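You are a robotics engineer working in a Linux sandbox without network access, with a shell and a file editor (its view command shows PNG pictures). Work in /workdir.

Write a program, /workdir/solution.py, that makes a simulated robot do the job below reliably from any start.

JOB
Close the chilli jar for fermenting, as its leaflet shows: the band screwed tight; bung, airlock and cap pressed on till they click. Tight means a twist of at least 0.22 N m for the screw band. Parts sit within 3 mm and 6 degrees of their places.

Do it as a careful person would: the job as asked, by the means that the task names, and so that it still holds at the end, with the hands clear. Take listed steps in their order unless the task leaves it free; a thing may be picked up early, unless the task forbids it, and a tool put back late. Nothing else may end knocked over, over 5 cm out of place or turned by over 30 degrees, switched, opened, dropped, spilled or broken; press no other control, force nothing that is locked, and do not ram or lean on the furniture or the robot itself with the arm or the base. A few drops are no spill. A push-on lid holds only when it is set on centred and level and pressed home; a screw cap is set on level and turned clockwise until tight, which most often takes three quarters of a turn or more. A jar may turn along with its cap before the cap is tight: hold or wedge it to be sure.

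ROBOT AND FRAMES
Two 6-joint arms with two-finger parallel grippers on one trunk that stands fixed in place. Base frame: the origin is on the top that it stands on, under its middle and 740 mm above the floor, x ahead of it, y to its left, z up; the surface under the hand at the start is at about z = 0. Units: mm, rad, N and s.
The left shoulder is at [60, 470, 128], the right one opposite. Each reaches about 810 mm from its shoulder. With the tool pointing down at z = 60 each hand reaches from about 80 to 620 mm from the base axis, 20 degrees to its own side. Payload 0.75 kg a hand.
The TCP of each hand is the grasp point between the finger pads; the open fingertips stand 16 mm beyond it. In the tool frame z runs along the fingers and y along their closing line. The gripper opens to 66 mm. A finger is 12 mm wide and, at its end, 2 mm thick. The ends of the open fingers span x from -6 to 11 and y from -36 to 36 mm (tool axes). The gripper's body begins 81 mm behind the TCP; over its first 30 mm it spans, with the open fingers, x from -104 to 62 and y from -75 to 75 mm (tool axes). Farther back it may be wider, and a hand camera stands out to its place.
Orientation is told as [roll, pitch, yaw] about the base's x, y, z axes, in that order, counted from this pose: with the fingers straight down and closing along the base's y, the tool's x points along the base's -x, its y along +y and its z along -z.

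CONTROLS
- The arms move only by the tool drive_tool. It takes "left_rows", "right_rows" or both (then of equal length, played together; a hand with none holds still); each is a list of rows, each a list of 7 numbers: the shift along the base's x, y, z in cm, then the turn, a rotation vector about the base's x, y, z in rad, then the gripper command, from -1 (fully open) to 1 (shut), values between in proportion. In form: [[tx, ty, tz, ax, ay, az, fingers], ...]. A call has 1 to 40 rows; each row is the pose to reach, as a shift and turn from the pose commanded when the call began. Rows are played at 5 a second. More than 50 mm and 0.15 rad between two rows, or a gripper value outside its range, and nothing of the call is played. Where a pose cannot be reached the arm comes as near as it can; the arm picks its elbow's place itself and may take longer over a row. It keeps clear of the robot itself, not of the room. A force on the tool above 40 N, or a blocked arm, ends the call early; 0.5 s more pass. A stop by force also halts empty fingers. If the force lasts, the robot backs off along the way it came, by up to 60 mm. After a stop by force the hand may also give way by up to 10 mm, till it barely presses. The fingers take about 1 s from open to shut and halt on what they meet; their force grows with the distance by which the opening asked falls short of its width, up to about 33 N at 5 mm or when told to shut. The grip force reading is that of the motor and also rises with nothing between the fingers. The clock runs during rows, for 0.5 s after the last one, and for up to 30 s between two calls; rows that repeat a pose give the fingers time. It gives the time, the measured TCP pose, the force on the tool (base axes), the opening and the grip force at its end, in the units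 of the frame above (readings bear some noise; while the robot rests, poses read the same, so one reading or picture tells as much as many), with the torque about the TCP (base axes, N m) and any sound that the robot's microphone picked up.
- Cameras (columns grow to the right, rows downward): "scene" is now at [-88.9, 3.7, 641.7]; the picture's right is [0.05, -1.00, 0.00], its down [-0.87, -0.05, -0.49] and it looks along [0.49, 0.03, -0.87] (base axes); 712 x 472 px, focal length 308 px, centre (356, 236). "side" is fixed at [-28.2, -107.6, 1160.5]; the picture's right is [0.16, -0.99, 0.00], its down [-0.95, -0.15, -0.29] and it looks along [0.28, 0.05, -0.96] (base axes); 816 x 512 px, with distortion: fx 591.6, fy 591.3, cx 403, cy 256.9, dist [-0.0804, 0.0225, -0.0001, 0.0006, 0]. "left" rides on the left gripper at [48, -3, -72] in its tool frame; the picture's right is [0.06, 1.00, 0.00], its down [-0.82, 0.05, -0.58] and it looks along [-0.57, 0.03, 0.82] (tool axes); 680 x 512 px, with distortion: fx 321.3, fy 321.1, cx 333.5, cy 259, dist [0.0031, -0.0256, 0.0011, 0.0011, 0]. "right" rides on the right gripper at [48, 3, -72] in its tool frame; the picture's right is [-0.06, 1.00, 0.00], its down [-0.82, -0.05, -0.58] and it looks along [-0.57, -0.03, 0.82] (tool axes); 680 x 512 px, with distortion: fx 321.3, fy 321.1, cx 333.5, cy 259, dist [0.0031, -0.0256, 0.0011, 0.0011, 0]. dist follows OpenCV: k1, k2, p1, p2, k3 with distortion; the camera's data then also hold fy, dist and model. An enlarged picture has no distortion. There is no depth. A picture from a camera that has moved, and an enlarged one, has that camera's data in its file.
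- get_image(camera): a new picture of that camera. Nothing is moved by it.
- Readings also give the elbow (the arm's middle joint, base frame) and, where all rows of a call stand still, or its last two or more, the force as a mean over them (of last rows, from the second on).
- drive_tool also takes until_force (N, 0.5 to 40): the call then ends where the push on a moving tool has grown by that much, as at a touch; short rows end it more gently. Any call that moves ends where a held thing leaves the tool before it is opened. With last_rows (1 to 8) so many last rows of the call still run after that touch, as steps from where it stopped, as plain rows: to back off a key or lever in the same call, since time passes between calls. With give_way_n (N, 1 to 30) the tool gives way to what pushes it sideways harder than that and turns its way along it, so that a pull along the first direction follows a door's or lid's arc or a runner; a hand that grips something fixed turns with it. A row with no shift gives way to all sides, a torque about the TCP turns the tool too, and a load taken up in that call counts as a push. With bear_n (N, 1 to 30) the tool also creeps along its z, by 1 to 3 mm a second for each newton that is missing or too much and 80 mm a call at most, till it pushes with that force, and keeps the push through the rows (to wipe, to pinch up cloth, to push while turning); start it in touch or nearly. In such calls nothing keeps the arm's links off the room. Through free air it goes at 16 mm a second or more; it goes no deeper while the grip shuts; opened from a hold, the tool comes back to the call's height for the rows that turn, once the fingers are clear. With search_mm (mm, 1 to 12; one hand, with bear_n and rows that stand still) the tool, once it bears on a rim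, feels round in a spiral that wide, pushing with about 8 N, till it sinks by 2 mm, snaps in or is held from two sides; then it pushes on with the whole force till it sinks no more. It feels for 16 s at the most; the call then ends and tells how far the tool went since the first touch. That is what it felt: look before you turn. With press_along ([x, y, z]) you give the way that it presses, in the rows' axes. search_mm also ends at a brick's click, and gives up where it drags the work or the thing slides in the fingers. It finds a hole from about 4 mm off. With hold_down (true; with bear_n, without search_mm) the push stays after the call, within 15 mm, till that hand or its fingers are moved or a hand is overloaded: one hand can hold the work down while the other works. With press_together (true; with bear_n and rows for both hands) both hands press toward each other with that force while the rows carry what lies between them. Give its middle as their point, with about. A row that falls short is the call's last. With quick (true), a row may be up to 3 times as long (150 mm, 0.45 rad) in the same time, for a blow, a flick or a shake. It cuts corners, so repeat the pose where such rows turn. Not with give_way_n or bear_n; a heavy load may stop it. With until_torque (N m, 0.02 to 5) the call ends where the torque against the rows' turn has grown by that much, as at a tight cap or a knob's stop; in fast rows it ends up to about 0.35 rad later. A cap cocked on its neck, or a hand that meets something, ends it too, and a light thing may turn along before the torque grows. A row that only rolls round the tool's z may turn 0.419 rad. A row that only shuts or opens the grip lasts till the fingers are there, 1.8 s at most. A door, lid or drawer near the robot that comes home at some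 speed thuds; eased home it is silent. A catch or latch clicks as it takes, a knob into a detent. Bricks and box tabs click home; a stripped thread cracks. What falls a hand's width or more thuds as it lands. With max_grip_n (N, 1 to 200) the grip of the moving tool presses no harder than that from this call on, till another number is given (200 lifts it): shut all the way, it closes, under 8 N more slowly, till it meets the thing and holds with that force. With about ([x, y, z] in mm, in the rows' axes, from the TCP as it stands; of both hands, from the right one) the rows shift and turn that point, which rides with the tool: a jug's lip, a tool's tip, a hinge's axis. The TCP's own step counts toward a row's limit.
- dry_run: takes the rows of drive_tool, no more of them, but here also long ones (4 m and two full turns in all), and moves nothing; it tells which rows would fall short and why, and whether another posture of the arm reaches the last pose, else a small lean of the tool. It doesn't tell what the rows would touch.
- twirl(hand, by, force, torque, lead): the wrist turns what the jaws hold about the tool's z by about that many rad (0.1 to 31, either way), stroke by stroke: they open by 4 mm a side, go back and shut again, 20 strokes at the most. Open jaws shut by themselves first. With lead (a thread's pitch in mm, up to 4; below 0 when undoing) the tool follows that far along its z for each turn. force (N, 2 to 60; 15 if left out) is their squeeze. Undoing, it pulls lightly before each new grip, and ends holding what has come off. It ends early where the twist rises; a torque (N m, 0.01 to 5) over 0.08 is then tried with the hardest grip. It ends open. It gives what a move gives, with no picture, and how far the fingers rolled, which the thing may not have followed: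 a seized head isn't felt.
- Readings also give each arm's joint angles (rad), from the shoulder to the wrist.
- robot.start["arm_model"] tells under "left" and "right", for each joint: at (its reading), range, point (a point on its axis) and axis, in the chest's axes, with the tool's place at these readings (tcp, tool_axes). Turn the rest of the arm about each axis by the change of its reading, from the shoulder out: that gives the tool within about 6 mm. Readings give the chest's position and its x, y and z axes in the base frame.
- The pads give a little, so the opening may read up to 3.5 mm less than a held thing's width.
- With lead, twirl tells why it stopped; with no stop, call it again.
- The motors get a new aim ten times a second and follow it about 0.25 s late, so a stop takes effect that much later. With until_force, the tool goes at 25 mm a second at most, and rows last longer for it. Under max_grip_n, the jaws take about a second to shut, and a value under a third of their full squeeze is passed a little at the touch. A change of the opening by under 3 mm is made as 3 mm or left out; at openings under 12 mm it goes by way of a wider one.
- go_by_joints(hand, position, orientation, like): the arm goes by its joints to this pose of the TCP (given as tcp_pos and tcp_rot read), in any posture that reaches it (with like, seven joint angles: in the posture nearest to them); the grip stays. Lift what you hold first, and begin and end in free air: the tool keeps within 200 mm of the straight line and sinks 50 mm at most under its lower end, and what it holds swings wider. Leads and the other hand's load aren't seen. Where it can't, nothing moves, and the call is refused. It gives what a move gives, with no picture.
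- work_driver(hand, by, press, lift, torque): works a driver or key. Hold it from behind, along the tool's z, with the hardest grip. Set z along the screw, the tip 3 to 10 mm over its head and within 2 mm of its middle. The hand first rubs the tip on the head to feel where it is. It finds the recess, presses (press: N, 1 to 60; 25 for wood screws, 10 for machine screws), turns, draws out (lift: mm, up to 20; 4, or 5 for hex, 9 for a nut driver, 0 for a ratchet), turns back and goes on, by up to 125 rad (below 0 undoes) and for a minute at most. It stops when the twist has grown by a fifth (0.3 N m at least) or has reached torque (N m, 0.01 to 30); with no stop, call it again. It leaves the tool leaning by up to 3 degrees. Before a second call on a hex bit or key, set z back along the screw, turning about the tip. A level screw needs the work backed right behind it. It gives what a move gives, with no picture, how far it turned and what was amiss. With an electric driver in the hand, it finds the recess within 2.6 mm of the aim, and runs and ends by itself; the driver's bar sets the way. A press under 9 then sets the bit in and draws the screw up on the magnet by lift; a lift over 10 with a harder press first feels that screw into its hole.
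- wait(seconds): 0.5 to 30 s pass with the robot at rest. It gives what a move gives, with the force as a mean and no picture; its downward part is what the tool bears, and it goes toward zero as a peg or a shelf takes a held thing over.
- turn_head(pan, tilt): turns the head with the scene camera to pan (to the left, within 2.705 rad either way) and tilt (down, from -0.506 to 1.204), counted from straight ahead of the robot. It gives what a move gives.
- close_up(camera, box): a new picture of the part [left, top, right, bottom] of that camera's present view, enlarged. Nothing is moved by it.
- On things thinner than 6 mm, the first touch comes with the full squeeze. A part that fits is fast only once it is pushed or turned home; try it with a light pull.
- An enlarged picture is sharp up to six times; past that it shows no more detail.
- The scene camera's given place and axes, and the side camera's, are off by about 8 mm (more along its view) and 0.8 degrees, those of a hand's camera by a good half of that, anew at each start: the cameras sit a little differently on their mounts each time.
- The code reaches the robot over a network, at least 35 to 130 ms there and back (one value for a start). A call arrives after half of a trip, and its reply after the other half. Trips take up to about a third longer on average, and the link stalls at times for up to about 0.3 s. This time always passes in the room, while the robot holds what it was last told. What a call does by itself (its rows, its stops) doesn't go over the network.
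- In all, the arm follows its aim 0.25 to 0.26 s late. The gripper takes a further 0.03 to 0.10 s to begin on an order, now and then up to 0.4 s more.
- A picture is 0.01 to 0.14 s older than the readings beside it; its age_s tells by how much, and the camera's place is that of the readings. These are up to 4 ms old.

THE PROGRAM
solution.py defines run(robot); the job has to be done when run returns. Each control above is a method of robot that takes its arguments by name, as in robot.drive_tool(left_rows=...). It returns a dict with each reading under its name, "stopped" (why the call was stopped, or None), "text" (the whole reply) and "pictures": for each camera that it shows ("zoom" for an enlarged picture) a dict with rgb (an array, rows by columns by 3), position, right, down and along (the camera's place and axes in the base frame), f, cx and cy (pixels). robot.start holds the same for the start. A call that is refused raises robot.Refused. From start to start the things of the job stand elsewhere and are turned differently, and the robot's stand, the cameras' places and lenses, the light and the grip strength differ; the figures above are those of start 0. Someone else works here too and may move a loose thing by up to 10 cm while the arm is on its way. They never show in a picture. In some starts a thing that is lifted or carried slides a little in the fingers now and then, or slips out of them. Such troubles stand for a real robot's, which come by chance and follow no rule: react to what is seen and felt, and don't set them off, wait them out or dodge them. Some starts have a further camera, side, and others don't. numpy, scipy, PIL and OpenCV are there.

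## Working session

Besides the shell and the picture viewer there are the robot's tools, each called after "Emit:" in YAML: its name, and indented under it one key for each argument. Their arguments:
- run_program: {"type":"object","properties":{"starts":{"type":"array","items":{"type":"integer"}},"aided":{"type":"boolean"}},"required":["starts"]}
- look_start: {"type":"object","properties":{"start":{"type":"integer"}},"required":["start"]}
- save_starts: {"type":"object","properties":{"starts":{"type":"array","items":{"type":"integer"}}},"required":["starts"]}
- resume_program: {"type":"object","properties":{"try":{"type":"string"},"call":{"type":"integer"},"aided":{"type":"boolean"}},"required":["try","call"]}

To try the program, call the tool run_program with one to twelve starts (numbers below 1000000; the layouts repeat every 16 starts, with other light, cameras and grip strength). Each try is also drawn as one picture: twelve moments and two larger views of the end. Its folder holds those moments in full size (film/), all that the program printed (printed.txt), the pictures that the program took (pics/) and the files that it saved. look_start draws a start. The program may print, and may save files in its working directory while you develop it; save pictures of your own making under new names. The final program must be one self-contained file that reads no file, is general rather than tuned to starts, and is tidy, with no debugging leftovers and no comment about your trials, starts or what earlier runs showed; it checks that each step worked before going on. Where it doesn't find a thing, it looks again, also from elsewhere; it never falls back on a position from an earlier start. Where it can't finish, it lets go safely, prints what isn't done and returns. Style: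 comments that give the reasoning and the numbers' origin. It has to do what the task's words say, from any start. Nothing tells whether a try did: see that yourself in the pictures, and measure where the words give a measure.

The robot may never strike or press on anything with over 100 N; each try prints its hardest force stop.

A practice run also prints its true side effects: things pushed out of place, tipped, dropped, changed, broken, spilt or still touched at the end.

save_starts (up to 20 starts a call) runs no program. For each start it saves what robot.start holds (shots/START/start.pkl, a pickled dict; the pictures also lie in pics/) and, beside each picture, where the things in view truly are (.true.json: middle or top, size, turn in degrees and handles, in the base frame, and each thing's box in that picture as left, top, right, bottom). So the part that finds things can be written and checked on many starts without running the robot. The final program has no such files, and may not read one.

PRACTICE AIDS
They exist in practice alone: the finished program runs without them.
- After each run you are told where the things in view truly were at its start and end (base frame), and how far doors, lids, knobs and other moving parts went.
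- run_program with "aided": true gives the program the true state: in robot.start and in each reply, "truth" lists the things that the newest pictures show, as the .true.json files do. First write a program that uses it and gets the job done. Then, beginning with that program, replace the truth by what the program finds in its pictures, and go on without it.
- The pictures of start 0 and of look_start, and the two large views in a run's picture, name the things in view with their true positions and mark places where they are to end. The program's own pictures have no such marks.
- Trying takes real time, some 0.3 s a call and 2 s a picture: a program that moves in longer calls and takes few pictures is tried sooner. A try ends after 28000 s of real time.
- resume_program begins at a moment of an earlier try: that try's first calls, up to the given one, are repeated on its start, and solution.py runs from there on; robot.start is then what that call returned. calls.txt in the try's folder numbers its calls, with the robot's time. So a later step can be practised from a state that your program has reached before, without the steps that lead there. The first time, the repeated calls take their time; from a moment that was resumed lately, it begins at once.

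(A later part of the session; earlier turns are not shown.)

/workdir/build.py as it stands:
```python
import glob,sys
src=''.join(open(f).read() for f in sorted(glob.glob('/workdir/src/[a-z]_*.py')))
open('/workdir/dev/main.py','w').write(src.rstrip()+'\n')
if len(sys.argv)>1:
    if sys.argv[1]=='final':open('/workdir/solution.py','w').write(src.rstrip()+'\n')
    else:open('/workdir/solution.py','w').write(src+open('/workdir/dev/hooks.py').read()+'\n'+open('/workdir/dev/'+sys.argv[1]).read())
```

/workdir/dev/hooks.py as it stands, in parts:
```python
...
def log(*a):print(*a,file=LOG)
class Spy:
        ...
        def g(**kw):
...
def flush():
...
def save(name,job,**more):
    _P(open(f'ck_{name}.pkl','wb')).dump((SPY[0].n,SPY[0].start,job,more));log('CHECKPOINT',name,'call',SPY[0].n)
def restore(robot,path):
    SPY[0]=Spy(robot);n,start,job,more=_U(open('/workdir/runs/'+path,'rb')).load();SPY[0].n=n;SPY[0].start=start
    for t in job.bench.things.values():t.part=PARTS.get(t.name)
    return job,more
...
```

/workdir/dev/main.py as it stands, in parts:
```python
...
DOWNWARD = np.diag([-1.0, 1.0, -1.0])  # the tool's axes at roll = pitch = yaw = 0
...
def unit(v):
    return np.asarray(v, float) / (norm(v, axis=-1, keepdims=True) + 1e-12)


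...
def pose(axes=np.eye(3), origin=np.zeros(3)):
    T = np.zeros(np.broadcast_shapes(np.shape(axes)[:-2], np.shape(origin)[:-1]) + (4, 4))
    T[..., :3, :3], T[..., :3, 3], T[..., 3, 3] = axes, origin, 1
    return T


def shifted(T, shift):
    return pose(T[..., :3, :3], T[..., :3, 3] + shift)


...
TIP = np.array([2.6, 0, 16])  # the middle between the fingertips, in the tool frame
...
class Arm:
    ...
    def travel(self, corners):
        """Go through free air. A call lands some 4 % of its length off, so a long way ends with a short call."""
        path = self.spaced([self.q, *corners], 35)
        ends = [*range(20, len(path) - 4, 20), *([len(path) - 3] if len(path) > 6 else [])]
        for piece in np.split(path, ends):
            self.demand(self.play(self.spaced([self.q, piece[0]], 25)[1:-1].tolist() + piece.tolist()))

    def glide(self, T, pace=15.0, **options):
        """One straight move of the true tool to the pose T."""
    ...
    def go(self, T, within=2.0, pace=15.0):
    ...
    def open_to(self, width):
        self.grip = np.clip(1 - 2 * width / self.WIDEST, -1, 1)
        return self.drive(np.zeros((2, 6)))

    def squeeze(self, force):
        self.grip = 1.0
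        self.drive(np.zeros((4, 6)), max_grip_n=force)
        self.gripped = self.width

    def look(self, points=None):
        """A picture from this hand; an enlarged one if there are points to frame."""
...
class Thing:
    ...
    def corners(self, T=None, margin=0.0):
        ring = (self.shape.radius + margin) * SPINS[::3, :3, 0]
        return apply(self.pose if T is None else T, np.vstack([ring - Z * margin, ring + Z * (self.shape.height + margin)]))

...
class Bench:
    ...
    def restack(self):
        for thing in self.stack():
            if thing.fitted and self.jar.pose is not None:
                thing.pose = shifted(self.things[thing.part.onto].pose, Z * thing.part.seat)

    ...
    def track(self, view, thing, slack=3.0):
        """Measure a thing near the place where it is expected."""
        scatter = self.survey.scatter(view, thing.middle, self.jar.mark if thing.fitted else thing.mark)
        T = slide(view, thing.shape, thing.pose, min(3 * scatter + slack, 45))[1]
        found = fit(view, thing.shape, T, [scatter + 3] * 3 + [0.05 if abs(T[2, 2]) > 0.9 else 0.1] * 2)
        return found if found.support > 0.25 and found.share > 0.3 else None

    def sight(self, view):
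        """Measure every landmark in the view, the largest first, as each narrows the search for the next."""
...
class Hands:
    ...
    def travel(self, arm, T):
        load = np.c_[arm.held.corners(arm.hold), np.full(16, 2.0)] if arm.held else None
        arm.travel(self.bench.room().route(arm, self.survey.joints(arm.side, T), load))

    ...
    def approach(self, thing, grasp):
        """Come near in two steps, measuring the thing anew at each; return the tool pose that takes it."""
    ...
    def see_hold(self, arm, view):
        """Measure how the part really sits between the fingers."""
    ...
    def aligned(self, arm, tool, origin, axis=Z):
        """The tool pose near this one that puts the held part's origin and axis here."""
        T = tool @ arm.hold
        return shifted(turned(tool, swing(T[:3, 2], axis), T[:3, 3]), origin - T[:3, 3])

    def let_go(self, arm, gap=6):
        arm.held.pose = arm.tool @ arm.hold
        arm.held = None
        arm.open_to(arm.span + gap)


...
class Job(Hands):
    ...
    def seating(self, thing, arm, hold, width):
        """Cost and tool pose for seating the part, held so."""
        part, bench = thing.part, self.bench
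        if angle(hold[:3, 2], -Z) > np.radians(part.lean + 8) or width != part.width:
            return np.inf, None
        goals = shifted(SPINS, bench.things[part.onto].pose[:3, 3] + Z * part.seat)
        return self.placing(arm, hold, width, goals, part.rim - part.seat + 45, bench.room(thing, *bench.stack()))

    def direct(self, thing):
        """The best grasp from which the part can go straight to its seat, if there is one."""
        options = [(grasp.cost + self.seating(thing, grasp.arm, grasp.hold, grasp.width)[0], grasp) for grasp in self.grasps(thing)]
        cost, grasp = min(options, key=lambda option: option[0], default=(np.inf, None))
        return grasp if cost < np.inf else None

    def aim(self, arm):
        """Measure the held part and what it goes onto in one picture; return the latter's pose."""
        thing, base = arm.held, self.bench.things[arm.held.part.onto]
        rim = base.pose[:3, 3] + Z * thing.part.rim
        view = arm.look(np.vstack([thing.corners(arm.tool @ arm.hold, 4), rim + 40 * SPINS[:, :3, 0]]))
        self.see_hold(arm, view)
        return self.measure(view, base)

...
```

```bash
cd /workdir && ls runs runs/010_start0 runs/010_start0/v start0 start0/pics; tail -60 runs/010_start0/log.txt | cut -c1-260
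```

```text
runs:
002_start0
003_start0
004_start0
005_start0
005_start16
006_start0
006_start3
006_start4
007_start0
007_start16
008_start0
009_start33
009_start34
009_start35
009_start36
009_start37
009_start38
009_start39
009_start40
009_start41
009_start42
009_start43
009_start44
010_start0
010_start6
011_start0
012_start0
013_start0

runs/010_start0:
calls.txt
ck_round.pkl
ck_weight.pkl
ck_weight_held.pkl
ck_weight_over.pkl
film
film.png
log.txt
pics
printed.txt
solution.py
v

runs/010_start0/v:
003.jpg
003.pkl
004.jpg
004.pkl
005.jpg
005.pkl
006.jpg
006.pkl
007.jpg
007.pkl
008.jpg
008.pkl
009.jpg
009.pkl
013.jpg
013.pkl
016.jpg
016.pkl
018.jpg
018.pkl
021.jpg
021.pkl
023.jpg
023.pkl
027.jpg
027.pkl
031.jpg
031.pkl
035.jpg
035.pkl
039.jpg
039.pkl
043.jpg
043.pkl
047.jpg
047.pkl
049.jpg
049.pkl
059.jpg
059.pkl
076.jpg
076.pkl
080.jpg
080.pkl
082.jpg
082.pkl

start0:
pics

start0/pics:
000_left.json
000_left.png
000_right.json
000_right.png
000_scene.json
000_scene.png
000_side.json
000_side.png
  #60 t96 l n4 [-12.12  17.09 -28.21]  p [244.1, 136.1, 153.9] F [4.9, -7.2, 0.6] T [-0.01, -0.04, -0.1] w 12.8 19.2
  #61 t96 l n2 [ 1.84  3.11 -6.09]  p [243.3, 137.2, 153.0] F [1.9, -2.9, 1.4] T [-0.04, -0.08, -0.04] w 12.8 19.4
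  #62 t97 l n2 [  1.13  -0.1  -11.15]  p [242.5, 137.7, 144.2] F [-0.4, -2.1, 3.4] T [0.09, -0.01, 0.09] w 12.8 19.4
  #63 t98 l n2 [ 3.15 -3.96  3.49]  p [243.7, 136.5, 142.2] F [-4.5, 7.3, -3.3] T [-0.06, 0.02, -0.03] w 12.8 19.9
  #64 t99 l n2 [-2.5   4.6   2.99]  p [243.7, 137.1, 142.2] F [3.7, -9.1, 0.7] T [0.08, 0.06, -0.05] w 12.8 19.4
  #65 t100 l n2 [ 0.04 -0.02 -7.67]  p [243.4, 137.2, 137.1] F [2.3, -6.1, 2.4] T [0.1, 0.04, -0.07] w 12.8 18.9
CHECKPOINT weight_over call 65
  #66 t102 l n4 [  0.34  -0.09 -13.86]  p [243.1, 138.3, 128.6] F [0.3, -1.3, 2.9] T [0.11, 0.0, -0.07] w 12.8 19.2
lower 18 [-0.55  0.99 19.9 ]
  #67 t103 l n4 [  0.52  -1.14 -11.94]  p [245.0, 136.3, 116.0] F [-0.4, -1.8, 3.6] T [0.16, -0.03, 0.08] w 12.8 19.5
lower 8 [ 1.41 -0.97  7.33]
  #68 t104 l n2 [-3.04  0.01 -4.35]  p [243.9, 137.9, 111.7] F [1.1, -0.3, 4.1] T [0.09, 0.09, -0.05] w 12.8 19.1
lower 3 [0.3  0.62 3.07]
  #69 t105 l n2 [-0.34 -0.66 -2.54]  p [244.4, 137.9, 109.6] F [1.7, -1.1, 6.2] T [0.07, 0.15, 0.13] w 12.8 19.5
lower 1 [0.82 0.66 0.94]
  #70 t106 l n2 [-1.49 -1.01 -2.13]  p [244.4, 137.7, 109.6] F [2.9, -1.4, 10.9] T [0.2, 0.22, 0.1] w 12.8 19.3
lower -1 [0.83 0.47 0.93]
  #71 t107 l n2 [-0.26 -0.18 -3.94]  p [244.5, 137.0, 109.3] F [2.3, -0.2, 15.1] T [0.34, 0.06, 0.05] w 12.8 19.5
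lower -3 [ 0.94 -0.23  0.59]
  #72 t109 l n2 [0. 0. 0.]  p [244.4, 136.9, 109.5] F [-0.2, 0.3, -1.0] T [-0.11, 0.03, -0.05] w 18.9 0.0
  #73 t110 l n4 [ 0.64 -1.31 50.8 ]  p [241.9, 138.6, 142.0] F [-0.1, 0.3, -5.4] T [-0.05, -0.11, 0.1] w 18.9 0.0
  #74 t111 l n2 [ 2.97 -0.35  7.69]  p [244.1, 136.3, 150.3] F [0.8, -1.5, -3.6] T [0.04, 0.11, -0.01] w 18.9 0.2
  #75 t113 l n2 [0. 0. 0.]  p [245.1, 135.6, 152.5] F [2.7, -4.1, -1.1] T [0.07, 0.09, -0.05] w 65.9 0.0
  v76 jar sup 0.52 sh 0.89 at [240.8 145.7   0.4] ax [ 0.  -0.1 57.3] d [-0.1  0.2  0. ]
  v76 cap sup 0.70 sh 0.56 at [201.2  41.5   0.8] ax [-0.   0.8 57.3] d [-0.1  0.4  0.5]
  v76 weight sup 0.54 sh 1.00 at [241.  146.5  80.7] ax [-0.  -0.  57.3] d [-0.3  0.6  0.8]
CHECK weight [ 0.21  0.3  80.6 ] [-0.04 -0.01 57.3 ]
CHECKPOINT weight call 76
grasp left 6.885055788901109 0.0
  #77 t114 l n2 [0. 0. 0.]  p [245.0, 135.6, 152.7] F [1.9, -3.4, -1.1] T [0.05, 0.08, -0.09] w 65.9 0.1
  #78 t116 l n5 [-68.42  90.8  -23.28]  p [178.4, 224.9, 137.0] F [2.7, -7.0, 1.0] T [0.08, 0.0, 0.07] w 65.9 0.2
  #79 t117 l n5 [-37.84  63.82 -35.16]  p [139.3, 288.7, 103.1] F [2.6, -4.6, 1.8] T [0.13, -0.03, 0.07] w 65.9 0.2
  v80 jar sup 0.44 sh 0.76 at [240.6 146.9   0.2] ax [-0.1 -0.2 57.3] d [-0.1  0.1  0.6]
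  v80 seal sup 0.59 sh 1.00 at [136.  297.2  16.3] ax [ 1.3  0.1 57.3] d [ 0.4 -0.   0.3]
  v80 cap sup 0.69 sh 1.00 at [201.6  40.6  -0.5] ax [ 0.1 -0.1 57.3] d [-0.3 -1.8  0. ]
  #81 t119 l n4 [  2.11   0.89 -43.15]  p [139.8, 289.0, 63.0] F [-0.6, -1.0, 4.4] T [0.12, 0.07, -0.06] w 65.9 0.1
  v82 seal sup 0.62 sh 1.00 at [135.6 297.8  16.6] ax [-0.1 -0.  57.3] d [-0.   0.1  0.9]
  #83 t120 l n2 [0. 0. 0.]  p [139.7, 289.2, 62.5] F [-0.3, 0.3, 3.5] T [0.07, 0.09, -0.06] w 65.9 0.1
  #84 t121 l n2 [ -1.85  -0.32 -12.57]  p [139.6, 289.4, 50.5] F [1.9, -0.5, 3.5] T [0.06, 0.08, -0.05] w 65.9 0.2
  #85 t122 l n2 [ -0.46  -0.25 -10.64]  p [137.9, 288.5, 40.5] F [1.5, -0.6, 3.5] T [0.08, 0.06, -0.04] w 65.9 0.1
  #86 t123 l n2 [ 2.3   1.15 -6.67]  p [138.4, 289.8, 33.8] F [-0.9, -1.7, 3.4] T [0.09, 0.01, 0.04] w 65.9 0.1
  #87 t124 l n2 [ 1.44 -5.64  3.57]  p [139.2, 290.5, 32.6] F [-0.6, 5.4, -0.8] T [-0.03, 0.04, -0.04] w 65.9 0.0
  #88 t125 l n2 [ 1.52 -2.52  4.81]  p [139.3, 287.4, 35.3] F [-1.8, 0.2, -4.9] T [-0.04, -0.09, 0.05] w 65.9 0.0
  #89 t126 l n2 [-4.37  8.26 -8.56]  p [140.4, 289.6, 32.4] F [1.1, -0.5, 2.4] T [0.01, 0.08, -0.07] w 65.9 0.1
  #90 t127 l n2 [-1.32 -2.02  4.85]  p [139.0, 288.7, 35.0] F [2.8, -5.0, -1.5] T [-0.02, -0.06, 0.01] w 65.9 0.0
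  #91 t129 l n4 [0. 0. 0.] {'max_grip_n': 3} p [137.6, 288.9, 35.3] F [0.8, -1.9, 0.3] T [-0.02, -0.12, -0.05] w 35.5 1.8
  #92 t131 l n4 [ 1.67 -3.04 39.61]  p [137.5, 291.1, 70.8] F [-0.1, -0.1, -4.5] T [-0.07, 0.07, 0.03] w 15.4 0.0
TROUBLE the seal has left the fingers
  #93 t133 l n7 [  65.2  -101.11   90.63]  p [200.5, 186.2, 162.2] F [-2.5, 7.1, -3.2] T [-0.11, 0.01, -0.05] w 0.0 25.8
TROUBLE the seal has left the fingers
  #94 t134 l n5 [ 52.89 -63.16   6.8 ]  p [254.4, 123.5, 166.9] F [-4.8, 8.0, -3.0] T [-0.1, 0.06, -0.09] w 0.0 25.6
TROUBLE the seal has left the fingers
  #95 t135 l n3 [-5.34 -2.38  8.37]  p [253.5, 122.1, 167.6] F [0.8, 1.4, -5.3] T [-0.06, -0.14, -0.09] w 0.0 26.1
TROUBLE the seal has left the fingers
Traceback (most recent call last):
  File "solution.py", line 1503, in run
    arm,th,seated=get(job,'seal');lower(arm,seated,(3,1.5,0.5));job.let_go(arm,8);check(job,arm,th)
    ^^^^^^^^^^^^^
TypeError: cannot unpack non-iterable NoneType object
```

View /workdir/start0/pics/000_scene.png

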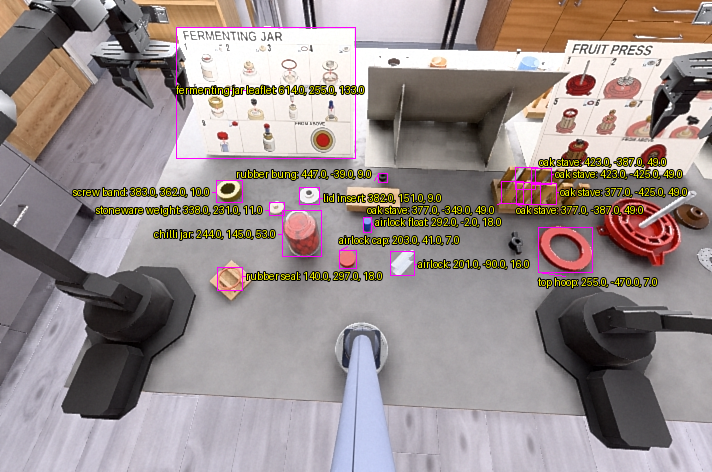

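```bash
cd /workdir && ls runs/002_start0/pics | head -60; ls tmp | head -80; cat dev/mv.py; cat dev/mont.py 2>/dev/null || cat mont.py
```

```text
000_left.json
000_left.png
000_right.json
000_right.png
000_scene.json
000_scene.png
000_side.json
000_side.png
001_zoom.json
001_zoom.png
002_zoom.json
002_zoom.png
003_zoom.json
003_zoom.png
004_zoom.json
004_zoom.png
005_zoom.json
005_zoom.png
006_zoom.json
006_zoom.png
007_zoom.json
007_zoom.png
008_zoom.json
008_zoom.png
009_zoom.json
009_zoom.png
D.pkl
a.png
b.png
c.png
o.txt
o0.txt
o1.txt
o16.txt
obs_005_start0.pkl
obs_005_start16.pkl
w33.png
w34.png
w35.png
w36.png
w37.png
w38.png
w39.png
w40.png
w41.png
w42.png
w43.png
w44.png
x_start0
import sys,glob
sys.path.insert(0,'/workdir');from mont import mont
run=glob.glob(f'/workdir/runs/{sys.argv[1]}*')[0];cols=int(sys.argv[2]);sc=float(sys.argv[3])
fs=[f'{run}/v/{int(n):03d}.jpg' for n in sys.argv[4:]] or sorted(glob.glob(run+'/v/*.jpg'))
mont(fs,'/workdir/tmp/a.png',cols,sc)
import sys
from PIL import Image
def mont(files,out,cols=2,scale=1.0):
    ims=[Image.open(f).convert('RGB') if isinstance(f,str) else f for f in files]
    ims=[i.resize((int(i.width*scale),int(i.height*scale)),Image.LANCZOS) for i in ims]
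    w=max(i.width for i in ims);h=max(i.height for i in ims)
    rows=(len(ims)+cols-1)//cols
    M=Image.new('RGB',(w*cols,h*rows))
    for k,i in enumerate(ims): M.paste(i,((k%cols)*w,(k//cols)*h))
    M.save(out)
if __name__=='__main__':
    mont(sys.argv[4:],sys.argv[1],int(sys.argv[2]),float(sys.argv[3]))
```

```bash
cd /workdir && python3 mont.py tmp/a.png 3 0.8 runs/002_start0/pics/00[1-6]_zoom.png && python3 dev/mv.py 010_start0 2 1 80 82 && cp tmp/a.png tmp/b.png && python3 mont.py tmp/a.png 2 1 runs/002_start0/pics/00[1-4]_zoom.png
```

```text
(no output)
```

View /workdir/tmp/a.png

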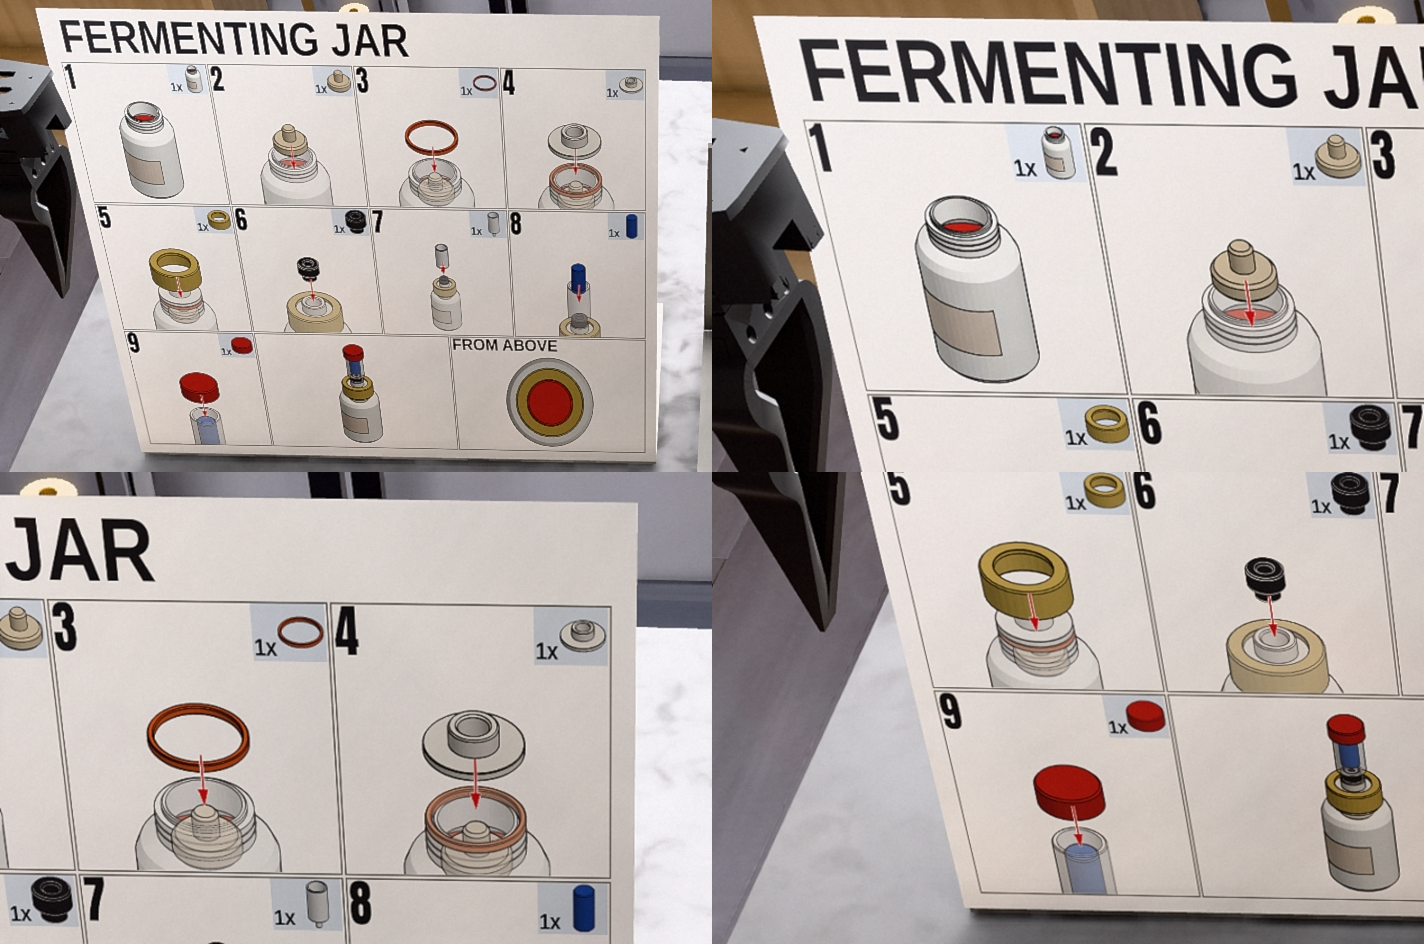

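View /workdir/tmp/b.png

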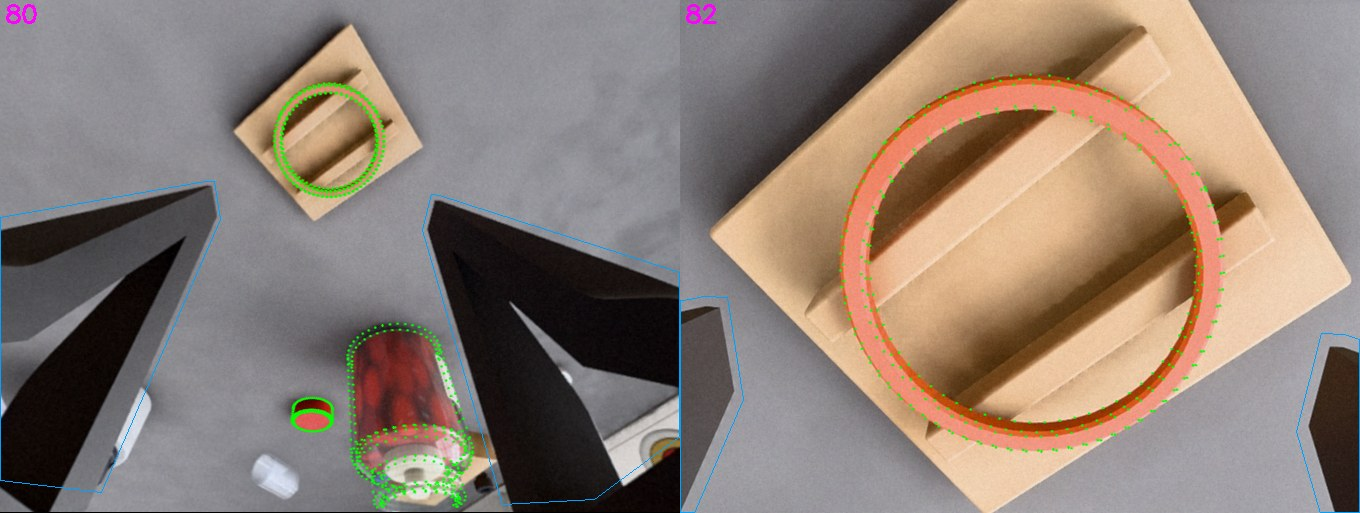

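```bash
cd /workdir && cat > dev/x5.py <<'EOF'
def sink(arm,T,tol=0.5):
    for _ in range(4):
        d=(arm.tool-T)[2,3]
        if d<tol:break
        arm.glide(shifted(T,Z*0.15*max(d-2,0)),5)
    log('sink',(arm.tool-T)[:3,3])
def run(robot):
    job,more=restore(robot,'010_start0/ck_weight.pkl');b=job.bench
    try:
        th=b.things['seal'];g=job.direct(th);arm=g.arm
        tool=job.approach(th,g);arm.go(tool@pose(origin=-Z*6),1.2);sink(arm,tool)
        hold=inv(arm.tool)@tool@g.hold
        arm.open_to(48.5);arm.look(th.corners(margin=8))
        arm.held,arm.hold,arm.span,th.mark=th,hold,52,None;arm.gripped=arm.width
        arm.go(shifted(arm.tool,Z*35),5)
        save('seal_held',job)
        job.see_hold(arm,arm.look(th.corners(arm.tool@arm.hold,8)));log('hold',hold[:3,3],arm.hold[:3,3],arm.hold[:3,2])
        arm.hold=hold
        part=th.part;base=b.jar
        tool=job.seating(th,arm,arm.hold,arm.span)[1]
        aside=-unit(tool[:3,0]*[1,1,0])*18
        job.travel(arm,job.aligned(arm,tool,base.pose[:3,3]+Z*(part.rim+45)+aside))
        T=job.aim(arm);log('hold',hold[:3,3],arm.hold[:3,3],arm.hold[:3,2]);arm.hold=hold
        arm.go(job.aligned(arm,tool,T[:3,3]+Z*(part.rim+15)),1)
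        seated=job.aligned(arm,tool,T[:3,3]+Z*part.seat)
        arm.go(shifted(seated,Z*6),0.8);save('seal_over',job,seated=seated)
        arm.look(th.corners(arm.tool@arm.hold,8))
        sink(arm,shifted(seated,Z*1.5));arm.look(th.corners(arm.tool@arm.hold,8))
        job.let_go(arm,10);arm.look(th.corners(margin=8))
        arm.go(arm.tool@pose(origin=-Z*30),4)
        v=arm.look(th.corners(margin=12));job.bench.sight(v);f=job.bench.track(v,th)
        if f:log('CHECK',th.name,f.pose[:3,3]-job.bench.jar.pose[:3,3],np.degrees(f.pose[:3,2]))
        th.fitted=True;job.bench.restack();save(th.name,job)
    except Exception:traceback.print_exc();log(traceback.format_exc())
    flush()
EOF
python3 build.py x5.py
```

```text
(no output)
```

Emit:
resume_program:
  try: "010_start0"
  call: 76

```text
start 0: the program ran to its end; ended at 127 s after 15 calls; force stops 0; side effects: none; picture: runs/014_start0/film.png
truly, at the start (base frame, mm): chilli jar middle [244.0, 145.0, 53.0], turned 110.0 degrees; stoneware weight middle [338.0, 231.0, 11.0], turned -140.0 degrees; rubber seal middle [140.0, 297.0, 18.0], turned 55.0 degrees; lid insert middle [382.0, 151.0, 9.0], turned -54.0 degrees; airlock float middle [292.0, -2.0, 18.0], turned -159.0 degrees; screw band middle [383.0, 362.0, 10.0], turned -52.0 degrees; rubber bung middle [447.0, -39.0, 9.0], turned 165.0 degrees; airlock middle [201.0, -90.0, 16.0], turned -40.0 degrees; airlock cap middle [203.0, 41.0, 7.0], turned -119.0 degrees; oak stave middle [377.0, -425.0, 49.0], turned 180.0 degrees; fermenting jar leaflet middle [614.0, 255.0, 133.0], turned -89.0 degrees; oak stave middle [377.0, -387.0, 49.0], turned 180.0 degrees; oak stave middle [423.0, -425.0, 49.0], turned 180.0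 degrees; oak stave middle [377.0, -349.0, 49.0], turned 180.0 degrees; oak stave middle [423.0, -387.0, 49.0], turned 180.0 degrees; top hoop middle [255.0, -470.0, 7.0], turned 90.0 degrees
truly, at the end (base frame, mm): chilli jar middle [244.0, 145.0, 53.0], turned 110.0 degrees; stoneware weight middle [244.0, 146.0, 91.0], turned 130.0 degrees; rubber seal middle [140.0, 299.0, 18.0], turned 63.0 degrees; lid insert middle [382.0, 151.0, 9.0], turned -54.0 degrees; airlock float middle [292.0, -2.0, 18.0], turned -159.0 degrees; screw band middle [383.0, 362.0, 10.0], turned -52.0 degrees; rubber bung middle [447.0, -39.0, 9.0], turned 165.0 degrees; airlock middle [201.0, -90.0, 16.0], turned -40.0 degrees; airlock cap middle [203.0, 41.0, 7.0], turned -119.0 degrees; seal rest middle [138.0, 297.0, 8.0], turned 55.0 degrees; oak stave middle [377.0, -425.0, 49.0], turned 180.0 degrees; oak stave middle [377.0, -387.0, 49.0], turned 180.0 degrees; oak stave middle [423.0, -425.0, 49.0], turned 180.0 degrees; oak stave middle [377.0, -349.0, 49.0], turned 180.0 degrees; oak stave middle [423.0, -387.0, 49.0], turned 180.0 degrees; top hoop middle [255.0, -470.0, 7.0], turned 90.0 degrees
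Traceback (most recent call last):
  File "solution.py", line 1495, in run
    job.see_hold(arm,arm.look(th.corners(arm.tool@arm.hold,8)));log('hold',hold[:3,3],arm.hold[:3,3],arm.hold[:3,2])
    ~~~~~~~~~~~~^^^^^^^^^^^^^^^^^^^^^^^^^^^^^^^^^^^^^^^^^^^^^^^
  File "solution.py", line 1332, in see_hold
    raise Trouble('the %s is not seen in the fingers' % thing.name)
<run_path>.Trouble: the seal is not seen in the fingers
```

```bash
cd /workdir && cut -c1-220 runs/014_start0/log.txt | head -40; python3 dev/mv.py 014_start0 2 1
```

```text
  #77 t114 l n2 [0. 0. 0.]  p [245.1, 135.5, 152.5] F [3.1, -4.6, -0.8] T [0.06, 0.07, -0.05] w 65.9 0.0
  #78 t115 l n5 [-68.38  90.75 -23.33]  p [178.3, 224.7, 137.0] F [3.6, -6.5, 2.3] T [0.11, -0.04, 0.06] w 65.9 0.0
  #79 t117 l n5 [-37.74  64.02 -35.16]  p [139.3, 289.1, 102.8] F [2.6, -5.2, 1.5] T [0.11, -0.02, 0.07] w 65.9 0.0
  v80 jar sup 0.44 sh 0.75 at [241.1 145.7   0.3] ax [-0.2  0.2 57.3] d [-0.4 -0.7  0.2]
  v80 seal sup 0.55 sh 1.00 at [135.8 297.3  16.1] ax [ 1.4  0.7 57.3] d [-0.2  0.2 -0.2]
  v80 cap sup 0.65 sh 1.00 at [201.3  40.4  -0.7] ax [-0.1  0.1 57.3] d [-0.5 -1.9 -0.2]
  #81 t119 l n4 [  2.02   0.47 -42.64]  p [140.0, 289.0, 63.0] F [-0.7, -0.9, 2.4] T [0.06, 0.09, -0.08] w 65.9 0.0
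  v82 seal sup 0.61 sh 1.00 at [135.5 297.8  16.5] ax [-0.1 -0.1 57.3] d [-0.2  0.3  0.6]
  #83 t120 l n2 [0. 0. 0.]  p [139.9, 289.2, 62.8] F [0.6, -0.4, 2.9] T [0.04, 0.06, -0.05] w 65.9 0.0
  #84 t121 l n2 [ -1.99  -0.54 -12.21]  p [138.8, 289.5, 51.3] F [2.1, -0.6, 3.3] T [0.03, 0.07, -0.05] w 65.9 0.1
  #85 t122 l n2 [  1.47   0.05 -11.4 ]  p [138.0, 288.2, 39.7] F [1.1, -3.3, 2.4] T [0.09, -0.05, -0.04] w 65.9 0.0
  #86 t123 l n2 [2.05 0.38 3.64]  p [139.3, 289.4, 41.6] F [0.6, -4.9, -1.3] T [-0.11, -0.01, -0.02] w 65.9 0.0
  #87 t124 l n3 [ -1.52   1.24 -10.85]  p [139.2, 289.6, 32.9] F [-1.1, -1.9, 2.8] T [0.09, 0.02, 0.04] w 65.9 0.1
sink [ 0.08  0.47 -0.99]
  #88 t126 l n2 [0. 0. 0.]  p [139.5, 289.9, 32.2] F [-2.2, 0.1, 4.9] T [0.09, -0.01, 0.05] w 47.4 1.2
  #90 t127 l n4 [ 1.89 -3.23 41.8 ]  p [139.7, 293.1, 67.1] F [-1.6, -0.3, -5.6] T [-0.08, -0.07, 0.03] w 47.0 0.1
CHECKPOINT seal_held call 90
  v91 seal sup 0.14 sh 0.89 at [138.  305.7  47.3] ax [-1.2  0.7 57.3] d [-0.  -0.1 -0.8]
TROUBLE the seal is not seen in the fingers
Traceback (most recent call last):
  File "solution.py", line 1495, in run
    job.see_hold(arm,arm.look(th.corners(arm.tool@arm.hold,8)));log('hold',hold[:3,3],arm.hold[:3,3],arm.hold[:3,2])
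    ~~~~~~~~~~~~^^^^^^^^^^^^^^^^^^^^^^^^^^^^^^^^^^^^^^^^^^^^^^^
  File "solution.py", line 1332, in see_hold
    raise Trouble('the %s is not seen in the fingers' % thing.name)
<run_path>.Trouble: the seal is not seen in the fingers
```

View /workdir/tmp/a.png

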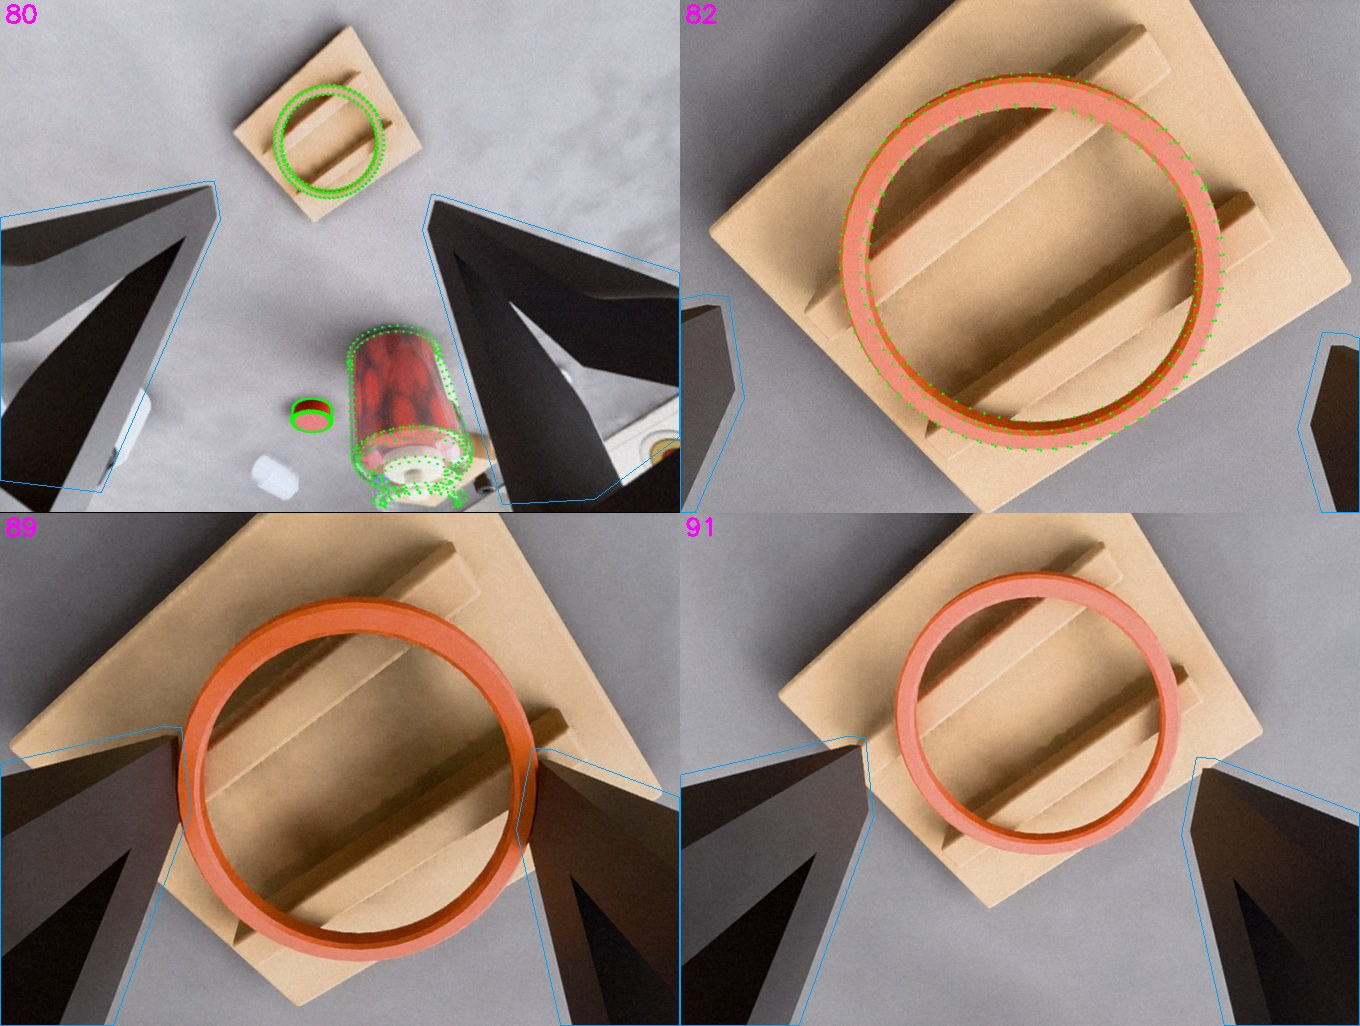

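```bash
cd /workdir && cat > dev/x5.py <<'EOF'
def sink(arm,T,tol=0.5):
    for _ in range(4):
        d=(arm.tool-T)[2,3]
        if d<tol:break
        arm.glide(shifted(T,Z*0.15*max(d-2,0)),5)
    log('sink',(arm.tool-T)[:3,3])
def run(robot):
    job,more=restore(robot,'010_start0/ck_weight.pkl');b=job.bench
    try:
        th=b.things['seal'];g=job.direct(th);arm=g.arm
        hold=inv(pose(DOWNWARD,Z*1.5+Y*24.3-DOWNWARD@TIP))
        g=g._replace(hold=hold,tool=g.tool@g.hold@inv(hold),width=-2)
        tool=job.approach(th,g);arm.go(tool@pose(origin=-Z*6),1.2);sink(arm,tool)
        arm.look(th.corners(margin=8))
        arm.squeeze(10);arm.look(th.corners(margin=8))
        arm.held,arm.hold,arm.span,th.mark=th,hold,3,None
        arm.go(shifted(arm.tool,Z*35),5)
        save('seal_held',job)
        job.see_hold(arm,arm.look(th.corners(arm.tool@arm.hold,8)));log('hold',hold[:3,3],arm.hold[:3,3],arm.hold[:3,2])
        part=th.part;base=b.jar
        tool=job.seating(th,arm,arm.hold,52)[1]
        aside=-unit(tool[:3,0]*[1,1,0])*18
        job.travel(arm,job.aligned(arm,tool,base.pose[:3,3]+Z*(part.rim+45)+aside))
        T=job.aim(arm);log('hold',hold[:3,3],arm.hold[:3,3],arm.hold[:3,2])
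        arm.go(job.aligned(arm,tool,T[:3,3]+Z*(part.rim+15)),1)
        seated=job.aligned(arm,tool,T[:3,3]+Z*part.seat)
        arm.go(shifted(seated,Z*6),0.8);save('seal_over',job,seated=seated)
        arm.look(th.corners(arm.tool@arm.hold,8))
        sink(arm,shifted(seated,Z*1.0));arm.look(th.corners(arm.tool@arm.hold,8))
        job.let_go(arm,11);arm.look(th.corners(margin=8))
        arm.go(arm.tool@pose(origin=-Z*30),4);arm.open_to(66)
        v=arm.look(th.corners(margin=12));job.bench.sight(v);f=job.bench.track(v,th)
        if f:log('CHECK',th.name,f.pose[:3,3]-job.bench.jar.pose[:3,3],np.degrees(f.pose[:3,2]))
        th.fitted=True;job.bench.restack();save(th.name,job)
    except Exception:traceback.print_exc();log(traceback.format_exc())
    flush()
EOF
python3 build.py x5.py
```

```text
(no output)
```

Emit:
resume_program:
  try: "010_start0"
  call: 76

```text
start 0: the program ran to its end; ended at 150 s after 39 calls; force stops 0; side effects: none; picture: runs/015_start0/film.png
truly, at the start (base frame, mm): chilli jar middle [244.0, 145.0, 53.0], turned 110.0 degrees; stoneware weight middle [338.0, 231.0, 11.0], turned -140.0 degrees; rubber seal middle [140.0, 297.0, 18.0], turned 55.0 degrees; lid insert middle [382.0, 151.0, 9.0], turned -54.0 degrees; airlock float middle [292.0, -2.0, 18.0], turned -159.0 degrees; screw band middle [383.0, 362.0, 10.0], turned -52.0 degrees; rubber bung middle [447.0, -39.0, 9.0], turned 165.0 degrees; airlock middle [201.0, -90.0, 16.0], turned -40.0 degrees; airlock cap middle [203.0, 41.0, 7.0], turned -119.0 degrees; oak stave middle [377.0, -425.0, 49.0], turned 180.0 degrees; fermenting jar leaflet middle [614.0, 255.0, 133.0], turned -89.0 degrees; oak stave middle [377.0, -387.0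, 49.0], turned 180.0 degrees; oak stave middle [423.0, -425.0, 49.0], turned 180.0 degrees; oak stave middle [377.0, -349.0, 49.0], turned 180.0 degrees; oak stave middle [423.0, -387.0, 49.0], turned 180.0 degrees; top hoop middle [255.0, -470.0, 7.0], turned 90.0 degrees
truly, at the end (base frame, mm): chilli jar middle [244.0, 145.0, 53.0], turned 110.0 degrees; stoneware weight middle [244.0, 146.0, 91.0], turned 130.0 degrees; rubber seal middle [244.0, 146.0, 106.0], turned 65.0 degrees; lid insert middle [382.0, 151.0, 9.0], turned -54.0 degrees; airlock float middle [292.0, -2.0, 18.0], turned -159.0 degrees; screw band middle [383.0, 362.0, 10.0], turned -52.0 degrees; rubber bung middle [447.0, -39.0, 9.0], turned 165.0 degrees; airlock middle [201.0, -90.0, 16.0], turned -40.0 degrees; airlock cap middle [203.0, 41.0, 7.0], turned -119.0 degrees; seal rest middle [140.0, 297.0, 8.0], turned 55.0 degrees; airlock holder middle [370.0, -15.0, 13.0], turned -90.0 degrees; oak stave middle [377.0, -425.0, 49.0], turned 180.0 degrees; oak stave middle [377.0, -387.0, 49.0], turned 180.0 degrees; oak stave middle [423.0, -425.0, 49.0], turned 180.0 degrees; oak stave middle [377.0, -349.0, 49.0], turned 180.0 degrees; oak stave middle [423.0, -387.0, 49.0], turned 180.0 degrees
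```

```bash
cd /workdir && cut -c1-220 runs/015_start0/log.txt | tail -n +8; python3 dev/mv.py 015_start0 3 0.75
```

```text
  #83 t122 l n2 [0. 0. 0.]  p [163.7, 296.4, 62.0] F [1.1, -3.0, 0.0] T [-0.04, -0.12, 0.0] w 15.7 0.1
  #84 t122 l n2 [ -1.44  -0.21 -12.14]  p [163.5, 296.2, 51.9] F [1.6, -1.1, 3.9] T [0.07, 0.0, -0.03] w 15.7 0.0
  #85 t124 l n2 [ -0.18  -0.63 -11.2 ]  p [163.0, 295.7, 40.4] F [1.5, -0.4, 3.1] T [0.09, -0.02, -0.07] w 15.7 0.1
  #86 t125 l n3 [ 0.57  0.04 -5.16]  p [163.0, 295.0, 35.2] F [1.5, -0.6, 3.7] T [0.08, 0.06, -0.04] w 15.7 0.0
sink [-0.2 -0.6  0.5]
  #88 t127 l n4 [0. 0. 0.] {'max_grip_n': 10} p [162.8, 295.4, 33.7] F [3.4, -3.2, 3.8] T [0.09, 0.09, -0.07] w 3.2 11.0
  #90 t128 l n4 [ 2.13 -2.9  41.03]  p [162.7, 296.1, 69.4] F [-0.2, 1.0, -5.2] T [-0.06, -0.13, 0.08] w 3.2 10.7
CHECKPOINT seal_held call 90
  v91 seal sup 0.55 sh 0.57 at [134.6 299.1  51.9] ax [ 0.7  0.2 57.3] d [0.5 0.3 1.2]
hold [  2.6 -24.3  17.5] [  3.32 -23.81  16.72] [ 0.01  0.01 -1.  ]
  #92 t130 l n7 [ 65.31 -94.81  91.13]  p [228.2, 201.1, 160.1] F [-4.5, 5.9, -3.3] T [-0.09, 0.03, -0.12] w 3.2 10.4
  #93 t132 l n5 [ 46.02 -67.02   9.15]  p [272.2, 131.6, 168.4] F [-5.0, 8.1, -2.8] T [-0.13, 0.03, -0.06] w 3.2 11.5
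  v94 seal sup 0.57 sh 0.57 at [247.6 128.9 151.3] ax [-0.1 -0.3 57.3] d [-0.1 -0.2  0.2]
  v94 cap sup 0.68 sh 0.65 at [201.4  41.2   0.6] ax [ 0.   0.5 57.3] d [-1.2 -0.5  0.3]
  v94 jar sup 0.48 sh 0.78 at [240.7 145.8   0.4] ax [ 0.1 -0.1 57.3] d [0.  0.2 0.2]
hold [  2.6 -24.3  17.5] [  3.36 -23.81  16.64] [ 0.  0. -1.]
  #95 t134 l n4 [ -8.78  18.96 -28.1 ]  p [266.6, 147.4, 137.9] F [5.2, -8.4, 1.8] T [0.08, 0.0, 0.05] w 3.2 10.7
  #96 t135 l n2 [-2.9   1.55  0.37]  p [264.9, 150.0, 137.9] F [3.5, -5.5, 0.3] T [-0.1, 0.02, -0.02] w 3.2 11.1
  #97 t136 l n2 [ 2.58 -5.09 -1.55]  p [265.0, 149.8, 137.9] F [-4.1, 6.5, -1.9] T [0.1, -0.04, 0.1] w 3.2 10.8
  #98 t136 l n2 [-0.42 -1.47  0.49]  p [265.7, 148.4, 139.0] F [-4.1, 8.8, -2.5] T [0.02, -0.09, -0.01] w 3.2 11.5
  #99 t138 l n2 [ -2.08   3.   -16.59]  p [266.6, 147.7, 128.5] F [1.5, -0.9, 2.6] T [0.04, 0.09, -0.06] w 3.2 10.6
  #100 t138 l n2 [-1.9   1.87 -1.7 ]  p [264.0, 148.7, 126.5] F [1.3, -1.8, 3.6] T [-0.05, -0.12, 0.03] w 3.2 11.1
  #101 t139 l n2 [ 6.72 -1.6   4.76]  p [265.1, 149.9, 126.2] F [-3.2, 3.8, -0.3] T [0.06, 0.06, -0.04] w 3.2 10.6
  #102 t140 l n2 [-0.05 -2.22  0.68]  p [266.3, 148.2, 127.2] F [-4.7, 7.2, -1.4] T [0.02, -0.01, -0.02] w 3.2 11.0
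  #103 t141 l n2 [-3.37  4.26  0.81]  p [264.4, 147.9, 125.9] F [4.8, -8.6, 0.9] T [0.09, -0.04, 0.07] w 3.2 11.2
CHECKPOINT seal_over call 103
  #105 t142 l n2 [  1.76   1.01 -10.3 ]  p [265.2, 149.2, 122.8] F [1.2, -3.8, 5.6] T [0.04, 0.1, -0.1] w 3.2 10.5
  #106 t143 l n2 [-2.22 -1.92 -0.96]  p [265.3, 149.2, 122.8] F [-0.2, 1.9, 7.0] T [0.03, 0.15, -0.09] w 3.2 10.8
  #107 t144 l n2 [-0.06 -0.47 -0.96]  p [265.3, 149.1, 122.8] F [-0.1, -0.4, 9.7] T [0.13, 0.24, 0.09] w 3.2 11.1
  #108 t145 l n2 [ 1.   -2.19  1.13]  p [265.4, 149.0, 122.8] F [-3.6, 6.8, 6.8] T [0.05, 0.1, -0.07] w 3.2 10.9
sink [0.15 0.26 0.95]
  #110 t146 l n2 [0. 0. 0.]  p [270.0, 151.5, 122.7] F [-1.4, 7.1, 6.6] T [0.01, 0.08, -0.09] w 13.8 0.1
  #112 t148 l n3 [-0.66 -0.13 38.15]  p [266.5, 150.1, 146.0] F [0.4, 0.7, -5.0] T [-0.03, -0.13, 0.05] w 14.4 0.0
  #113 t149 l n2 [3.7  2.37 6.76]  p [267.1, 150.4, 153.4] F [1.2, -0.6, -4.1] T [-0.06, 0.08, -0.03] w 14.4 0.1
  #114 t150 l n2 [0. 0. 0.]  p [267.6, 150.3, 154.8] F [0.6, -1.0, -3.8] T [-0.02, 0.07, 0.06] w 65.6 0.0
  v115 jar sup 0.47 sh 0.69 at [240.7 146.1   0.1] ax [ 0.  -0.1 57.3] d [-0.2  0.1 -0.1]
  v115 seal sup 0.58 sh 0.92 at [241.  146.7 104.9] ax [-0.   0.1 57.3] d [-0.1 -0.2 -0.7]
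CHECK seal [  0.16   0.57 104.88] [-0.01  0.11 57.3 ]
CHECKPOINT seal call 115
```

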